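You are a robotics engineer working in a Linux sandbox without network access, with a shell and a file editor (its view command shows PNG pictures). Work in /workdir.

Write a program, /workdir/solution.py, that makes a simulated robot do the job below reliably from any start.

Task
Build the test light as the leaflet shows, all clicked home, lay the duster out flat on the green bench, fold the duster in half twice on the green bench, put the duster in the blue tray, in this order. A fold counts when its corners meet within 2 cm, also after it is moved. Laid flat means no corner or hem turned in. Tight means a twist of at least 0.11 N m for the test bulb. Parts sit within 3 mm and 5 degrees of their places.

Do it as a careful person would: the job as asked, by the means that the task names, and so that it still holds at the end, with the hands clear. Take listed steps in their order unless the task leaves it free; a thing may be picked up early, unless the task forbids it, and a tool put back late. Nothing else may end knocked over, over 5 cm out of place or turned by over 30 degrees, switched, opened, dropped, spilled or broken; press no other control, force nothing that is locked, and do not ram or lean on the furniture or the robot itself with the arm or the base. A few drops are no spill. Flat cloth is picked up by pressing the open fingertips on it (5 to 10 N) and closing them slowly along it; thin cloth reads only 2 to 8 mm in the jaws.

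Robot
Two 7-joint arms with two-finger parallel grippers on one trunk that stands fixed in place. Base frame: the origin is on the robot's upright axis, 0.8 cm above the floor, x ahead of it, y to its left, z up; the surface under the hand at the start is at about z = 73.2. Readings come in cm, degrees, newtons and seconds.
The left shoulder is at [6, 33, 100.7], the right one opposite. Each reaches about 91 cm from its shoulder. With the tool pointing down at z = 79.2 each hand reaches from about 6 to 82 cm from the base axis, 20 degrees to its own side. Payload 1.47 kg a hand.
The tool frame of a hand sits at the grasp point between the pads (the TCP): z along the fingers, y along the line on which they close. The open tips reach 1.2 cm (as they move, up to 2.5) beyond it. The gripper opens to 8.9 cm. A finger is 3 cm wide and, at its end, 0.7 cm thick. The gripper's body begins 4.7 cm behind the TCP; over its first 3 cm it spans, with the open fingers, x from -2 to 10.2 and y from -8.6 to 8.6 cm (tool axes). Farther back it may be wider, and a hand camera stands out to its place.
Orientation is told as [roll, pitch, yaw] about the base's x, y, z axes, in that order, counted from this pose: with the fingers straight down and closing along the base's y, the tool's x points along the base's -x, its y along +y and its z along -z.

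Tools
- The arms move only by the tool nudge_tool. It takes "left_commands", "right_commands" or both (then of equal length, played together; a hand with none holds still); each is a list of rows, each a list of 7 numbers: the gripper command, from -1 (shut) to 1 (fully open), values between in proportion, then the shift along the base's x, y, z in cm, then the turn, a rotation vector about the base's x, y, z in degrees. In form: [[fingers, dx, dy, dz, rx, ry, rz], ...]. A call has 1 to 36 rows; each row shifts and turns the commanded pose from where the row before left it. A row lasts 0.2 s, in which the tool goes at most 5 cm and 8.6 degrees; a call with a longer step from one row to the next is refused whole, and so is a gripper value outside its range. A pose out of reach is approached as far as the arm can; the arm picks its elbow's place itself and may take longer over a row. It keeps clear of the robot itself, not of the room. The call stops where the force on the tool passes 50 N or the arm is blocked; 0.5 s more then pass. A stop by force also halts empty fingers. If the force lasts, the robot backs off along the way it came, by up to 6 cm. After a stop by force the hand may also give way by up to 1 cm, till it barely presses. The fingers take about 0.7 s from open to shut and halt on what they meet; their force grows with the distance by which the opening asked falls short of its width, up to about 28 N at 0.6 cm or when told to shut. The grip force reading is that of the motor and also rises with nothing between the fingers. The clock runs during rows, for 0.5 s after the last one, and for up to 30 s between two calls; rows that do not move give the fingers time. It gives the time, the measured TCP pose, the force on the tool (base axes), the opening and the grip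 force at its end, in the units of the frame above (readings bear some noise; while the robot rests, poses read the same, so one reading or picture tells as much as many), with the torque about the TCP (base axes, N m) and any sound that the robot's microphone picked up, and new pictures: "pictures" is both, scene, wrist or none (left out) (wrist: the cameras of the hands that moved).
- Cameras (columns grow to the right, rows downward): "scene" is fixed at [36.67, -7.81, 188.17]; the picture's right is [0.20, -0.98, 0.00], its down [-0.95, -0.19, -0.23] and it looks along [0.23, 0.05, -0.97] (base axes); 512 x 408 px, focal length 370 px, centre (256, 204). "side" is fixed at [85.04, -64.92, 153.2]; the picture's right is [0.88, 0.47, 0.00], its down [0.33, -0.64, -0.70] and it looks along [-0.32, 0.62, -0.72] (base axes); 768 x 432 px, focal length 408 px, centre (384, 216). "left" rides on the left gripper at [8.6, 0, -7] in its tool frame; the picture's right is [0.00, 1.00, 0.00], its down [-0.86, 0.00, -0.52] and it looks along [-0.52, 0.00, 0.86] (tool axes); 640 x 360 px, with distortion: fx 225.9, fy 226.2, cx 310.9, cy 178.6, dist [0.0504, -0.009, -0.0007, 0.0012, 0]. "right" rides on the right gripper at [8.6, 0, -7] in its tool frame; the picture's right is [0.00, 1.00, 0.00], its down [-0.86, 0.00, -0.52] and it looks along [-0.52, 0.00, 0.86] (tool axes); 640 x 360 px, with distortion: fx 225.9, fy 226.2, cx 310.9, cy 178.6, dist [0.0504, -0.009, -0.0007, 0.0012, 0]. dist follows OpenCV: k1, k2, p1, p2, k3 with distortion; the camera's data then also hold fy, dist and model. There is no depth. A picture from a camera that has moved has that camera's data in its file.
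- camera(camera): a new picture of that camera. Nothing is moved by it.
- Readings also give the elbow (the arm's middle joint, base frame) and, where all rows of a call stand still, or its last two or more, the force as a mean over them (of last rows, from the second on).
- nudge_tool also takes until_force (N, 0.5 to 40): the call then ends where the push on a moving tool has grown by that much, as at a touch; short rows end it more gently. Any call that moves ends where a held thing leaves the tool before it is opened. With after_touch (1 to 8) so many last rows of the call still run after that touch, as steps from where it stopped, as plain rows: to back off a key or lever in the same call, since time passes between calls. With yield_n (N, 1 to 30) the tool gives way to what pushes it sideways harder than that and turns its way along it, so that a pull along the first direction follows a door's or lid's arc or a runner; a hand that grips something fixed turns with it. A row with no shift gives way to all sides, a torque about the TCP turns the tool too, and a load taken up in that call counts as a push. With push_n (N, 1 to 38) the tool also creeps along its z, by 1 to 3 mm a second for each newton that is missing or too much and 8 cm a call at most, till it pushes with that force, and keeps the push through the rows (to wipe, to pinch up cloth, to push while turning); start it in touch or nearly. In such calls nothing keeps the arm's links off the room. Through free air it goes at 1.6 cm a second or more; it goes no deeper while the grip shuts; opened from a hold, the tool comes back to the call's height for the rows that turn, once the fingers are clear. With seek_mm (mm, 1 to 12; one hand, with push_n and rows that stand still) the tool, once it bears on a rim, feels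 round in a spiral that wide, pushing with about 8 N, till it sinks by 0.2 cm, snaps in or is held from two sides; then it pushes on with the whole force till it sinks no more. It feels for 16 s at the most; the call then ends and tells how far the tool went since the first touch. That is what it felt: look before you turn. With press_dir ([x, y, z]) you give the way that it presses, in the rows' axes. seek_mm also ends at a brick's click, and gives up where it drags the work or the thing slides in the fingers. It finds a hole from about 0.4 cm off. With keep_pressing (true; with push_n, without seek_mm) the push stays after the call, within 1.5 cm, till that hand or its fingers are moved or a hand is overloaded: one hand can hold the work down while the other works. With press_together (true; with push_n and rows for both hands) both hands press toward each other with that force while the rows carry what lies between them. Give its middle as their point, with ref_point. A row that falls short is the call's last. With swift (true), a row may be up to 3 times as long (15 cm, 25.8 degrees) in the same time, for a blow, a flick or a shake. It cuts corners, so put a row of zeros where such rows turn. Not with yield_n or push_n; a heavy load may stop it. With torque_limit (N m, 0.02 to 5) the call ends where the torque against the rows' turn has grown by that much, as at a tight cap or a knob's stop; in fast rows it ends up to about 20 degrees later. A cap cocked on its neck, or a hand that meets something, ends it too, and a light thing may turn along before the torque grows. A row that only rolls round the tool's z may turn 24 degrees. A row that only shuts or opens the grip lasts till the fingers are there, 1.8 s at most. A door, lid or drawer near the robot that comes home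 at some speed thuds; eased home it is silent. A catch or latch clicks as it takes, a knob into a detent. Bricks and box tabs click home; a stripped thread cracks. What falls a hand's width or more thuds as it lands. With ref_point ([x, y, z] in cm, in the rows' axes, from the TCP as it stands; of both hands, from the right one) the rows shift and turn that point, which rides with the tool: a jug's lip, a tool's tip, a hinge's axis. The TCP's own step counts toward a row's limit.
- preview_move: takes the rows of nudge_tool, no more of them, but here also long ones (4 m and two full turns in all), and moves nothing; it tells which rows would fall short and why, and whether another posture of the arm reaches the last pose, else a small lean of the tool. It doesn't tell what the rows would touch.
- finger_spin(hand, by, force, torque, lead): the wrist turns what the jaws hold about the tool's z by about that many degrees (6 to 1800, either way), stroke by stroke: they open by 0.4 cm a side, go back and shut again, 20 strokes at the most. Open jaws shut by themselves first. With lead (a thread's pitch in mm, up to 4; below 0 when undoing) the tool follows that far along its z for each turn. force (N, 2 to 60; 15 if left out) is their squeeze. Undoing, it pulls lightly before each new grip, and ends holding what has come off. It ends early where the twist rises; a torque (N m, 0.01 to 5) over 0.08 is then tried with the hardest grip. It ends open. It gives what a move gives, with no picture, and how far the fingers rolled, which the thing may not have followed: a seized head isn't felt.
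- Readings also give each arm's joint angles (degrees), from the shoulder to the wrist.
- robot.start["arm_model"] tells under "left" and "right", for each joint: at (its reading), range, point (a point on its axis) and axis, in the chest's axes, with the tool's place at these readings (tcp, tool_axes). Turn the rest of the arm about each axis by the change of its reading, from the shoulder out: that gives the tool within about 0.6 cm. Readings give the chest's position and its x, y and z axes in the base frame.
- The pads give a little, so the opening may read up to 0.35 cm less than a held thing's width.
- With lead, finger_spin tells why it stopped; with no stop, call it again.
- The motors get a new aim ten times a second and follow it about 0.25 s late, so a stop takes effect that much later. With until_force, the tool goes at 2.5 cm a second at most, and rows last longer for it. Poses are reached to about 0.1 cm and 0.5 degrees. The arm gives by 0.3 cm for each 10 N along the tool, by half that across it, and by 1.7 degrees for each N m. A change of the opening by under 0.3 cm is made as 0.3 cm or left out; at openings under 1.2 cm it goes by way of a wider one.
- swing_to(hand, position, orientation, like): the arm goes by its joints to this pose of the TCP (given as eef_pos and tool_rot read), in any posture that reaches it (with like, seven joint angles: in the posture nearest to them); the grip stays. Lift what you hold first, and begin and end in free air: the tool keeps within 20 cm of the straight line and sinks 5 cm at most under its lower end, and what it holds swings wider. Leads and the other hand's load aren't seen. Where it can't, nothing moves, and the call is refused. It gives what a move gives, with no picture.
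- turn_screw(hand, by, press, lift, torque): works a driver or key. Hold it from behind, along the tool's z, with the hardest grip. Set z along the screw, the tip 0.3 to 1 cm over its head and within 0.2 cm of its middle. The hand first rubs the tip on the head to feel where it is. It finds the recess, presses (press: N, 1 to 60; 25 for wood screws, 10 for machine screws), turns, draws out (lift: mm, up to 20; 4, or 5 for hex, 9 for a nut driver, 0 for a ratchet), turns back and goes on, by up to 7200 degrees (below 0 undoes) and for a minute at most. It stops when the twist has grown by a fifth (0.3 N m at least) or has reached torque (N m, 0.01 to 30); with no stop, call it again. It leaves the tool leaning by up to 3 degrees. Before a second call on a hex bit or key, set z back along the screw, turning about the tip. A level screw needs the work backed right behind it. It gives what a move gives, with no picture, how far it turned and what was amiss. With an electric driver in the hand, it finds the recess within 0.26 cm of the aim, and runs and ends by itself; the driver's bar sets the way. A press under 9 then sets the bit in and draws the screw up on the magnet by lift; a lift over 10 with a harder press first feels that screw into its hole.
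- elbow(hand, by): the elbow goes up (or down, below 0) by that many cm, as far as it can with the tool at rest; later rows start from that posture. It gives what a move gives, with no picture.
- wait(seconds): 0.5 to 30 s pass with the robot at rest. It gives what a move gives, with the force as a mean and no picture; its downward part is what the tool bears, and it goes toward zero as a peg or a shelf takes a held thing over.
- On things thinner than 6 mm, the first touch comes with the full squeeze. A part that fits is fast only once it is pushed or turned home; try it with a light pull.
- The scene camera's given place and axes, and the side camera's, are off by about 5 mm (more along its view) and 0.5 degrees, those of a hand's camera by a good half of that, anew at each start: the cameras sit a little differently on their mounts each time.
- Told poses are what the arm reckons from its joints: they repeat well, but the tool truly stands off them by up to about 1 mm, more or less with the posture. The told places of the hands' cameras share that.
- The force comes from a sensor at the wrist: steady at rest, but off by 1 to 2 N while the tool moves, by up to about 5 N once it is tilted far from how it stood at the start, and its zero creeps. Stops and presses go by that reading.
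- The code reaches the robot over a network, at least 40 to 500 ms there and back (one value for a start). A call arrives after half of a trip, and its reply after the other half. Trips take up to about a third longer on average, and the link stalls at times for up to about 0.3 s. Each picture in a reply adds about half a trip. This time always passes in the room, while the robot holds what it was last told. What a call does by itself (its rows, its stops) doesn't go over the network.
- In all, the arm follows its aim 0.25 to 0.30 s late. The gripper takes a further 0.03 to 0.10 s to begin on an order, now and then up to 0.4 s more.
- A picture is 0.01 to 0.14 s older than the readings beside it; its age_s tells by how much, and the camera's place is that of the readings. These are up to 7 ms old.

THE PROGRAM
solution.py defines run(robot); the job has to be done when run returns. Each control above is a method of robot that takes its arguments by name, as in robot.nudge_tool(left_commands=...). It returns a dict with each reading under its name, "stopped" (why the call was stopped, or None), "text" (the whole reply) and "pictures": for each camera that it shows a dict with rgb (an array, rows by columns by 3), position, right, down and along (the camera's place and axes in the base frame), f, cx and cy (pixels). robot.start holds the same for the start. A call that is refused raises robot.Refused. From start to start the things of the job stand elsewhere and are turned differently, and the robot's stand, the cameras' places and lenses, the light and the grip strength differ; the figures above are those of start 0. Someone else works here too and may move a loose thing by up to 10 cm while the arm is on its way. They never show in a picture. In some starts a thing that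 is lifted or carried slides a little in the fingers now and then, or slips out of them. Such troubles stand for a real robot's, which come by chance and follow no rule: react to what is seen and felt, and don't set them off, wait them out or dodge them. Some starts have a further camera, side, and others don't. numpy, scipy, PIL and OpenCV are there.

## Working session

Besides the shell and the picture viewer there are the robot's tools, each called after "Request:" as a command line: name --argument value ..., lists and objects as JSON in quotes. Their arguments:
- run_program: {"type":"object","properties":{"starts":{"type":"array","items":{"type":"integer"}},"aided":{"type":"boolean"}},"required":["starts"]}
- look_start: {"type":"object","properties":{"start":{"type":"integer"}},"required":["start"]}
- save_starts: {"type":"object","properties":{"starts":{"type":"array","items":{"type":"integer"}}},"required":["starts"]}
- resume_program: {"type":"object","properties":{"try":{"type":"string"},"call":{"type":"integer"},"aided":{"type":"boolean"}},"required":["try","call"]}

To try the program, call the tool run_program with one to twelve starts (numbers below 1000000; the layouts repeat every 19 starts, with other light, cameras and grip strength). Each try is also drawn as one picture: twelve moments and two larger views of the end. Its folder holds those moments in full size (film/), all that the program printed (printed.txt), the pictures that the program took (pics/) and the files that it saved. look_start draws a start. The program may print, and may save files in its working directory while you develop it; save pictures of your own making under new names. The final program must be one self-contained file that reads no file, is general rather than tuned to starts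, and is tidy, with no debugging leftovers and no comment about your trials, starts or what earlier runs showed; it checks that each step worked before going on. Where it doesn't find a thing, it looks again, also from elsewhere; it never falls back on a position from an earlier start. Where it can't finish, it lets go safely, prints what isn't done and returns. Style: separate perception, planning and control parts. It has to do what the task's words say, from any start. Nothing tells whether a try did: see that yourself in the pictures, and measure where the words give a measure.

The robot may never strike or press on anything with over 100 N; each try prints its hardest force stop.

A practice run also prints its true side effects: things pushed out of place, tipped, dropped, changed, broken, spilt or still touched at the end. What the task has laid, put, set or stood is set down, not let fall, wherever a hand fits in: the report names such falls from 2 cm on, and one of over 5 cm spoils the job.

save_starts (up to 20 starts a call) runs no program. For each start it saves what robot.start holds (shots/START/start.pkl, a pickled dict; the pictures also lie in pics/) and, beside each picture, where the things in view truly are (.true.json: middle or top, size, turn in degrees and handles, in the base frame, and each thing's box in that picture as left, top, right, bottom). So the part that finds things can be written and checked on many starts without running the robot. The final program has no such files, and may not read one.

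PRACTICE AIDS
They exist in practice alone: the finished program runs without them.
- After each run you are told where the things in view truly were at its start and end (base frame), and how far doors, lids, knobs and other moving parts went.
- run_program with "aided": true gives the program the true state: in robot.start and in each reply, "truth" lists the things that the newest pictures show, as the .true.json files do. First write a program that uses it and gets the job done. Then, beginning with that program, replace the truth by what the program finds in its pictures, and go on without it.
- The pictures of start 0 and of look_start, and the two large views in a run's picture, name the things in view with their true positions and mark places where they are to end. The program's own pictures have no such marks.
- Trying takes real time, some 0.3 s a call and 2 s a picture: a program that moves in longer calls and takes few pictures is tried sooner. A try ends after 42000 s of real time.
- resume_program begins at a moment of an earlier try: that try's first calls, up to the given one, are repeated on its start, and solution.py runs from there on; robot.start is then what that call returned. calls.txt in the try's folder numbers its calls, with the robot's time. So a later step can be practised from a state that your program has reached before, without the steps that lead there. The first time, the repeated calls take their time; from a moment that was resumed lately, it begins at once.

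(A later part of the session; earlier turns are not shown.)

```bash
cd /workdir && python - <<'E'
import sys; sys.path.insert(0,'dev')
from ed import *
sub('60','''    def outward(self, point):''','''    @property
    def stands(self):
        """Points on this arm's foot, and on the other arm's foot and shoulder."""
        return apply(inverse(self.frame), np.concatenate([STAND + self.arm.shoulder, OTHER_ARM + self.arm.shoulder * (1, -1, 1)]))

    def outward(self, point):''')
sub('55','''        self.scene, self.hands, self.edge, self.spaces = scene, hands, scene.low[0], {}
        for hand in hands:
            arms = [apply(inverse(hand.frame), (STAND if other is hand else OTHER_ARM) + other.arm.shoulder) for other in hands]
            self.spaces[hand] = scene.space(more=arms)
''','''        self.scene, self.hands, self.edge, self.spaces = scene, hands, scene.low[0], {}
        for hand in hands:
            self.spaces[hand] = scene.space(more=[hand.stands])
''')
sub('50','''        self.space = scene.space(without=[part])

    def progress''','''        self.space = scene.space(without=[part], more=[hand.stands])

    def progress''')
sub('70','''        """A view of the points through the hand's camera."""
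        space = self.scene.space()''','''        """A view of the points through the hand's camera."""
        space = self.scene.space(more=[hand.stands])''')
sub('60','''        self.commanded, self.is_calibrated = None, False
''','''        self.commanded, self.is_calibrated = None, False
        self.setbacks = []  # Poses in which the hand came to grief.
''')
sub('60','''            for hand in self.hands if stop or push else ():
                hand.commanded = None
''','''            for hand in self.hands if stop or push else ():
                hand.commanded = None
                if re.search(f"{hand.side} hand.*(blocked|force on the tool passed)", stop or ""):
                    hand.setbacks.append(hand.pose)
''')
sub('60','''        except Refusal:
            self.follow(space, space.route(self, goal, opening or self.opening, load, direct=False), load)
''','''        except Refusal:
            self.setbacks.append(goal)
            self.follow(space, space.route(self, goal, opening or self.opening, load, direct=False), load)
            self.setbacks.pop()
''')
sub('45','''        return np.where(reached & (spare[:, 3] > 5) & (room > 11), cost, np.inf)
''','''        grief = sum(np.exp(-length(poses[:, :3, 3] - setback[:3, 3]) ** 2 / 30 - 4 * np.sum((poses - setback)[:, :3, :3] ** 2, (1, 2)))
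                    for setback in hand.setbacks)
        return np.where(reached & (spare[:, 3] > 5) & (room > 11) & (grief < 1.5), cost + 4 * grief, np.inf)
''')
sub('45','''it grows near the arm's limits and is infinite beyond them.
''','''it grows near the arm's limits and its setbacks, and is infinite beyond them.
''')
sub('75','''        if hand.touch(pick, 0, 0.3, force=5, step=0.5) > 0.3:
            raise Mishap("the fingers met something")
        hand.fingers(transfer.width + 0.4, 0, 0)
        self.check_grip(transfer)
''','''        hand.setbacks.append(pick)
        if hand.touch(pick, 0, 0.3, force=5, step=0.5) > 0.3:
            raise Mishap("the fingers met something")
        hand.fingers(transfer.width + 0.4, 0, 0)
        self.check_grip(transfer)
        hand.setbacks.pop()
''')
E
./build.sh; grep -n "contextlib" src/00_head.py; sed -n '1,45p' src/00_head.py
```

```text
9:from contextlib import suppress
"""Build the test light, lay the duster flat, fold it twice and put it in the tray.

Lengths are in cm and angles in degrees. Poses are 4x4 matrices. All planning is done in the
work frame: its origin lies on the bench top under the middle of the test light's board,
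x points to the back of the bench, y to the left and z up.
"""
import itertools
import re
from contextlib import suppress
from copy import copy
from dataclasses import dataclass, replace
from functools import cached_property

import cv2
import numpy as np
from scipy import ndimage, optimize
from scipy.spatial import ConvexHull, cKDTree
from scipy.spatial.transform import Rotation

# ======================================================================================
# Geometry
# ======================================================================================

UP = np.array([0.0, 0.0, 1.0])
BACK = np.array([1.0, 0.0])
TOOL_DOWN = np.diag([-1.0, 1.0, -1.0])


class Failure(Exception):
    """A step of the job can't be finished."""


class Mishap(Exception):
    """One action went wrong; the step may look again and go on."""


class NoWay(Mishap):
    """No clear way leads to a pose."""


class Refusal(Mishap):
    """The robot refused a call and moved nothing."""


def unit(v):
```

```bash
cd /workdir && python - <<'E'
import sys; sys.path.insert(0,'dev')
from ed import *
sub('00','from contextlib import suppress','from contextlib import contextmanager, suppress')
block('60','    def travel(self','        if not np.allclose(self.aim, goal)','''    @contextmanager
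    def venturing(self, pose, mishaps=Mishap):
        """Notes the pose as a setback if it ends in such a mishap, so that later plans try something else."""
        try:
            yield
        except mishaps:
            self.setbacks.append(pose)
            raise

    def travel(self, space, goal, opening=None, load=None):
        """Goes to the goal by a way that is clear of the obstacles, and arrives with that opening."""
        with self.venturing(goal, (NoWay, Refusal)):
            try:
                self.follow(space, space.route(self, goal, opening or self.opening, load, direct=True), load)
            except Refusal:
                self.follow(space, space.route(self, goal, opening or self.opening, load, direct=False), load)
''')
sub('60','''        self.commanded, self.is_calibrated = None, False
        self.setbacks = []  # Poses in which the hand came to grief.
''','''        self.commanded, self.is_calibrated, self.setbacks = None, False, []
''')
block('75','        hand.setbacks.append(pick)','        hand.move(raised(pick, 3.5)','''        with hand.venturing(pick):
            if hand.touch(pick, 0, 0.3, force=5, step=0.5) > 0.3:
                raise Mishap("the fingers met something")
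            hand.fingers(transfer.width + 0.4, 0, 0)
            self.check_grip(transfer)
''')
sub('80','''        space = self.scene.space()
        self.drag(space, plan_tug''','''        space = self.scene.space(more=[self.hand.stands])
        self.drag(space, plan_tug''')
E
./build.sh; python - <<'E'
import sys; sys.path.insert(0,'dev')
from st import *
c,S=state('162_start100/switch')
for xy,yaw in (((-12.44,17.63),-15),((-18.04,17.52),-22)):
    P=FUSE.resting(np.array(xy),yaw,90); S.poses[FUSE]=P; c.right.setbacks=[]
    for i in range(4):
        t0=time.time(); t=TransferPlanner(S,c.right,FUSE,P).step(c.right)
        print(t and ('%.0f>%.0f'%(180-tilt_of(t.start@t.grip),180-tilt_of(t.goal@t.grip)),t.width,t.goal[:2,3]),time.time()-t0)
        c.right.setbacks.append(raised(t.start@t.grip,3.5))
v=[loadv(glob.glob('runs/162_start95/v/%03d_*'%n)[0]) for n in (98,100,101,102)]
ims=[]
for w in v:
    C=apply(inverse(w.d['frame']),w.d['truth']['duster']['own_corners']); p=w.project(C[0])
    ims.append(cv2.resize(cv2.getRectSubPix(w.rgb[...,::-1].copy(),(130,130),tuple(p)),(390,390),interpolation=cv2.INTER_CUBIC))
cv2.imwrite('m.png',np.hstack(ims))
E
```

```text
('52>38', np.float64(3.6), array([-12.5,  17.5])) 0.2906630039215088
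('52>38', np.float64(3.6), array([-12.5,  17.5])) 0.29173851013183594
('0>0', np.float64(2.15), array([-11.96,  18.43])) 0.6969504356384277
('0>0', np.float64(3.6), array([-13.46,  10.57])) 0.7476387023925781
('0>0', np.float64(3.6), array([-11.96,  18.43])) 0.8078267574310303
('0>0', np.float64(2.15), array([-11.96,  18.43])) 0.8023941516876221
('0>0', np.float64(3.6), array([-11.43,  17.5 ])) 0.8020405769348145
('33>33', np.float64(3.6), array([-11.43,  17.5 ])) 0.9493966102600098
```

View /workdir/m.png

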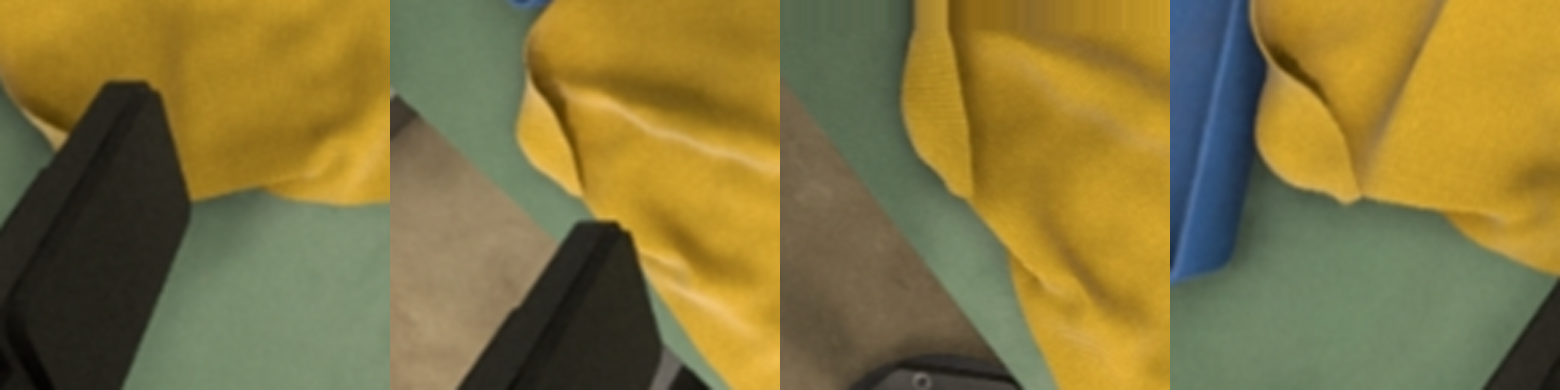

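```bash
cd /workdir && cat > dev/v.py <<'E'
LIMIT[0]=700; STOP=9; RESUME={95:'162_start95/c648'}
def press_drag(f,start,goal):
    hand=f.hand; space=f.scene.space(more=[hand.stands]); outward=heading(hand.outward(start))
    att=[(bearing(goal-start)+flip+a,outward*l,abs(a)/30+abs(l)/8) for flip in (0,180) for a in (0,30,-30,60,-60,90) for l in (0,12,-12,24,-24,36)]
    w=np.linspace(start,goal,6); tips=at_height(w[[0,*range(6),-1]],[7]+[PRESS_HEIGHT]*6+[7])
    P,_=cloth_poses(space,hand,tips,att,TUG_OPENING,margin=0.8); f.drag(space,P[[0,1,-2,-1]],TUG_OPENING)
def side(f,tag):
    p=f.cell.link.robot.camera(camera='left')['pictures']['left']; cv2.imwrite('shot_%s.png'%tag,p['rgb'][...,::-1]); f.hand.view(); log(tag,corners(f.hand.frame).round(1).tolist())
def finish(f):
    for rep,depth in enumerate((10,15)):
        d=f.look()
        if is_flat(d,False): break
        i=np.argmax(d.points@[-1,1]); start=d.points[i]+depth*unit([1,-.6])
        press_drag(f,start,np.array([f.scene.low[0]+1.7,f.place[1]])); side(f,'over%d'%rep)
        d=f.look(); f.tug(d,np.array([1,-1]),f.place+(16.5,-5))
        for way in ((1,1),(-1,-1)): d=f.look(); f.tug(d,np.array(way),f.place+np.array(way)*(16.5,13.5))
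    f.look()
Folder.finish=finish
E
./build.sh dev/trace.py dev/x1.py dev/v.py
```

```text
(no output)
```

Request:
resume_program --try "162_start95" --call 645 --aided true

```text
start 95: the program ran to its end; ended at 1177 s after 60 calls; force stops 1, the hardest at 70 N; side effects: none; picture: runs/163_start95/film.png
truly, at the start (base frame, cm): skirt ring middle [49.9, 7.2, 74.8], turned -20.0 degrees; bulb holder middle [47.7, -13.7, 75.9], turned -111.0 degrees; test bulb middle [46.7, -5.8, 75.8], turned -150.0 degrees; switch module middle [41.1, -17.2, 75.0], turned -87.0 degrees; fuse bridge middle [73.8, -14.7, 74.6], turned 166.0 degrees; pilot neon middle [56.5, 2.7, 74.6], turned -66.0 degrees; probe terminal middle [74.8, -7.2, 74.6], turned -104.0 degrees; duster middle [63.7, 20.2, 75.7], its own corners [[54.6, 23.7, 73.9], [59.8, 17.1, 74.0], [67.5, 6.4, 75.1], [69.7, 28.3, 73.9]], 32% lying open; green bench top [69.8, -27.5, 73.9], turned -94.0 degrees; blue tray top [60.3, 47.0, 74.3], turned -94.0 degrees; solder reel middle [55.4, -38.4, 78.2], turned -94.0 degrees; folded beige shorts middle [52.0, -40.7, 76.3], turned -93.0 degrees; folded beige shorts middle [50.0, -42.1, 74.6], turned -96.0 degrees; red tape middle [48.3, -46.4, 78.0], turned -94.0 degrees
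truly, at the end (base frame, cm): skirt ring middle [59.0, -2.9, 78.8], turned 73.0 degrees; bulb holder middle [59.1, -2.8, 78.1], turned -18.0 degrees; test bulb middle [59.1, -2.8, 81.8], turned 101.0 degrees; switch module middle [58.7, -8.6, 77.2], turned -94.0 degrees; fuse bridge middle [60.3, -14.0, 77.2], turned -95.0 degrees; pilot neon middle [56.4, -11.9, 77.1], turned -145.0 degrees; probe terminal middle [56.2, -14.9, 77.2], turned -86.0 degrees; duster middle [56.4, 16.5, 74.0], its own corners [[45.5, 32.2, 74.1], [40.5, 5.4, 74.0], [67.9, 0.7, 73.9], [72.0, 27.8, 74.0]], 99% lying open; green bench top [69.8, -27.5, 73.9], turned -94.0 degrees; blue tray top [60.3, 47.0, 74.3], turned -94.0 degrees; red tape middle [48.3, -46.4, 78.0], turned -94.0 degrees; folded beige shorts middle [52.0, -40.7, 76.3], turned -93.0 degrees; solder reel middle [55.4, -38.4, 78.2], turned -94.0 degrees; folded beige shorts middle [50.0, -42.1, 74.6], turned -96.0 degrees; blue tray middle [60.3, 47.0, 75.3], turned -94.0 degrees; dish middle [73.4, -45.8, 75.0], turned -94.0 degrees
```

```bash
cd /workdir && cat > dev/tops.py <<'E'
import cv2,glob,numpy as np,sys
fs=[f for d in sys.argv[1:] for f in sorted(glob.glob('runs/%s*/top*.png'%d))]
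ims=[cv2.resize(cv2.imread(f),(200,200),interpolation=cv2.INTER_AREA) for f in fs]
ims+=[ims[0]*0]*(-len(ims)%6)
cv2.imwrite('m.png',np.vstack([np.hstack(ims[i:i+6]) for i in range(0,len(ims),6)]))
E
python dev/tops.py 163; cut -c1-200 runs/163*/log.txt
```

```text
 900 look 95 #6 f0 0.87 v2 0 a0.88 [-3.8 24.3] 
 918 over0 [[-25.6, 29.2, -8.4], [-23.1, 8.6, -9.2], [-4.3, 9.1, 0.0], [-6.2, 36.1, 0.3]]
 927 look 95 #19 f0 0.64 v5 0 a0.61 [-13.7  21.9] 
 948    # 23 nudge_tool STOPPED stopped in row 9 (left hand): the force on the tool passed its limit at 70 N (the readings are from after the stop); the commanded pose is now the measured one
 959 look 95 #31 f0 0.65 v7 0 a0.62 [-13.7  21.7] 
 979 look 95 #40 f0 0.99 v8 1 a1.00 [ 0.7 30. ] 
 997 look 95 #49 f0 0.99 v9 1 a1.00 [-4.1 24.3] 
1005 look 95 #55 f0 0.99 v11 1 a1.00 [-4.1 24.3] 
```

View /workdir/m.png

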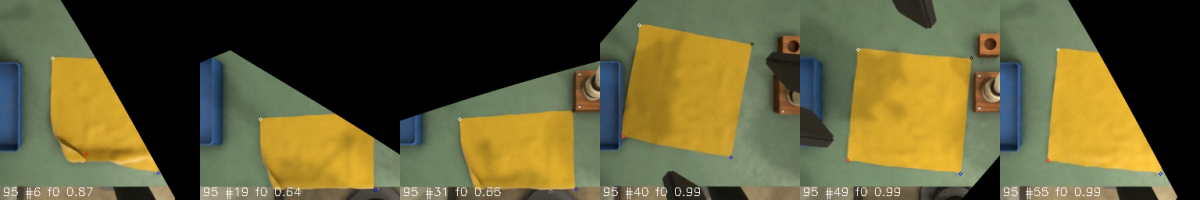

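```bash
cd /workdir && python - <<'E'
import sys; sys.path.insert(0,'dev')
from st import *
c,S=state('163_start95/c19'); h=c.left
vs=[loadv(glob.glob('runs/163_start95/v/%03d_*'%n)[0]) for n in (3,4)]
d=Outline.find(vs,'yellow',.15,(S.low[0]-4,-10),(30,S.high[1]))
place=np.array([S.low[0]+21,(S.tray[1,3]-1)/2]); sp=S.space(more=[h.stands])
P=plan_tug(sp,h,d,np.array([1,-1]),place+(16.5,-5))
for p in P: print(p[:3,3],azimuth_and_lean(p))
W=h.way(P[1],P[2],1); print(sp.clearance(W,TUG_OPENING).round(1))
E
tail -45 runs/163_start95/calls.txt | head -12; ls runs/163_start95/ runs/163_start95/film
```

```text
[-7.61 10.14  9.88] (np.float64(-3.9846537357876777), array([ 20.93, -11.75]))
[-7.61 10.14  3.28] (np.float64(-3.9846537357876777), array([ 20.93, -11.75]))
[15.46 21.4   3.28] (np.float64(-3.9846537357876777), array([ 20.93, -11.75]))
[15.46 21.4   9.88] (np.float64(-3.9846537357876777), array([ 20.93, -11.75]))
[0.  0.1 0.2 0.6 1.  1.3 1.5 1.8 1.9 2.2 2.5 2.9 3.  3.  3.  3.  3.  3.  3.  3.  3.  3.  3.  3.  2.3 1.5]
661 1099.1 s camera
662 1099.3 s camera
663 1102.3 s swing_to
664 1103.7 s nudge_tool
665 1104.9 s wait
666 1105.0 s camera
667 1107.4 s swing_to
668 1108.6 s wait
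669 1108.7 s camera
670 1118.4 s swing_to
671 1120.1 s nudge_tool
672 1121.3 s nudge_tool
runs/163_start95/:
c19.state
c31.state
c40.state
c49.state
c55.state
c6.state
calls.txt
film
film.png
log.txt
pics
printed.txt
shot_over0.png
solution.py
top00.png
top01.png
top02.png
top03.png
top04.png
top05.png
v

runs/163_start95/film:
00_0s.png
01_40s.png
02_79s.png
03_140s.png
04_199s.png
05_283s.png
06_391s.png
07_545s.png
08_711s.png
09_876s.png
10_1027s.png
11_1177s.png
```

```bash
cd /workdir && python - <<'E'
import sys; sys.path.insert(0,'dev')
from ed import *
sub('55','''            if poses is not None:
                return poses[[0, 1, -2, -1]]''','''            if poses is not None and space.clearance(hand.way(poses[1], poses[-2], 1), TUG_OPENING).min() > 0.6:
                return poses[[0, 1, -2, -1]]''')
block('55','    tips = at_height([middle, middle, *places','    choice, _ = space.best','''    course = [*np.linspace(middle, places[0], 5), *places[1:]]
    tips = at_height([middle, *course, places[-1]], [7] + [PRESS_HEIGHT] * len(course) + [7])
    offers = [tips_at(tips, np.array([attitude(azimuth) for azimuth in azimuths]), TURN_OPENING)
              for azimuths in np.arange(0, 360, 20)[:, None] + np.interp(range(len(tips)), (1, 5), (0, angle))
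              if keeps_off_stops(hand, tips, azimuths)]
''')
sub('55','''    return offers[choice]


def keeps''','''    return np.delete(offers[choice], (2, 3, 4), 0)


def keeps''')
block('80','    def spread(self','    def drag(self','''    def spread(self, duster):
        """Drags the next corner out; what trails behind it is drawn flat. If that won't do, it is draped in between."""
        space, way = self.scene.space(more=[self.hand.stands]), self.TUGS[self.tugs % 4]
        self.tugs += 1
        if self.tugs > 5 and self.tugs % 5 == 2:
            self.drape(space, duster)
        else:
            goal = np.maximum(self.place + way * (16.5, 13.5), self.scene.low + 1.7)
            self.drag(space, plan_tug(space, self.hand, duster, way, goal), TUG_OPENING)
        self.last_seen = self.place

    def drape(self, space, duster):
        """Slides the bluntest corner out over the bench's front edge, where it falls open, and back."""
        corner = bearing(min(duster.corners().reshape(4, 2) - duster.middle, key=length))
        places = [self.place - (6, 0), (self.scene.low[0] + 5, self.place[1]), self.place]
        self.drag(space, plan_turn(space, self.hand, duster.middle, places, np.copysign(135, corner) - corner), TURN_OPENING)

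''')
E
cat > dev/v.py <<'E'
LIMIT[0]=700; STOP=9; RESUME={95:'162_start95/c648'}
def finish(f):
    sp=f.scene.space(more=[f.hand.stands])
    d=f.look(); f.drag(sp,plan_turn(sp,f.hand,d.middle,[f.place-(6,0)],-90),TURN_OPENING); f.last_seen=f.place
    for rep in range(7):
        d=f.look()
        if is_flat(d,False): break
        f.spread(d)
Folder.finish=finish
E
./build.sh dev/trace.py dev/x1.py dev/v.py
```

```text
(no output)
```

Request:
resume_program --try "162_start95" --call 645 --aided true

```text
start 95: the program ran to its end; ended at 1127 s after 31 calls; force stops 0; side effects: none; picture: runs/164_start95/film.png
truly, at the start (base frame, cm): skirt ring middle [49.9, 7.2, 74.8], turned -20.0 degrees; bulb holder middle [47.7, -13.7, 75.9], turned -111.0 degrees; test bulb middle [46.7, -5.8, 75.8], turned -150.0 degrees; switch module middle [41.1, -17.2, 75.0], turned -87.0 degrees; fuse bridge middle [73.8, -14.7, 74.6], turned 166.0 degrees; pilot neon middle [56.5, 2.7, 74.6], turned -66.0 degrees; probe terminal middle [74.8, -7.2, 74.6], turned -104.0 degrees; duster middle [63.7, 20.2, 75.7], its own corners [[54.6, 23.7, 73.9], [59.8, 17.1, 74.0], [67.5, 6.4, 75.1], [69.7, 28.3, 73.9]], 32% lying open; green bench top [69.8, -27.5, 73.9], turned -94.0 degrees; blue tray top [60.3, 47.0, 74.3], turned -94.0 degrees; solder reel middle [55.4, -38.4, 78.2], turned -94.0 degrees; folded beige shorts middle [52.0, -40.7, 76.3], turned -93.0 degrees; folded beige shorts middle [50.0, -42.1, 74.6], turned -96.0 degrees; red tape middle [48.3, -46.4, 78.0], turned -94.0 degrees
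truly, at the end (base frame, cm): skirt ring middle [59.0, -2.9, 78.8], turned 73.0 degrees; bulb holder middle [59.1, -2.8, 78.1], turned -18.0 degrees; test bulb middle [59.1, -2.8, 81.8], turned 101.0 degrees; switch module middle [58.7, -8.6, 77.2], turned -94.0 degrees; fuse bridge middle [60.3, -14.0, 77.2], turned -95.0 degrees; pilot neon middle [56.4, -11.9, 77.1], turned -145.0 degrees; probe terminal middle [56.2, -14.9, 77.2], turned -86.0 degrees; duster middle [58.2, 19.1, 74.0], its own corners [[49.5, 36.0, 73.9], [40.8, 11.4, 74.0], [66.1, 1.5, 73.9], [75.1, 27.3, 74.0]], 96% lying open; green bench top [69.8, -27.5, 73.9], turned -94.0 degrees; blue tray top [60.3, 47.0, 74.3], turned -94.0 degrees; red tape middle [48.3, -46.4, 78.0], turned -94.0 degrees; folded beige shorts middle [52.0, -40.7, 76.3], turned -93.0 degrees; solder reel middle [55.4, -38.4, 78.2], turned -94.0 degrees; folded beige shorts middle [50.0, -42.1, 74.6], turned -96.0 degrees; leaflet middle [93.1, -8.1, 87.1], turned -97.0 degrees; dish middle [73.4, -45.8, 75.0], turned -94.0 degrees
```

```bash
cd /workdir && R=$(ls runs | tail -1); python dev/tops.py $R; cut -c1-200 runs/$R/log.txt
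```

```text
  10 look 95 #6 f0 0.87 v2 0 a0.88 [-3.8 24.3] 
  32 look 95 #15 f0 0.84 v3 0 a0.86 [-7.3 27. ] 
  64 look 95 #27 f0 0.96 v5 1 a0.97 [-2.6 26.9] 
```

View /workdir/m.png

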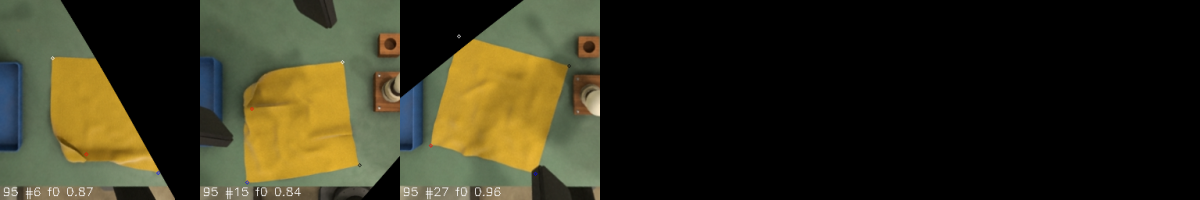

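```bash
cd /workdir && ./build.sh dev/trace.py dev/w1.py dev/w2.py
```

```text
(no output)
```

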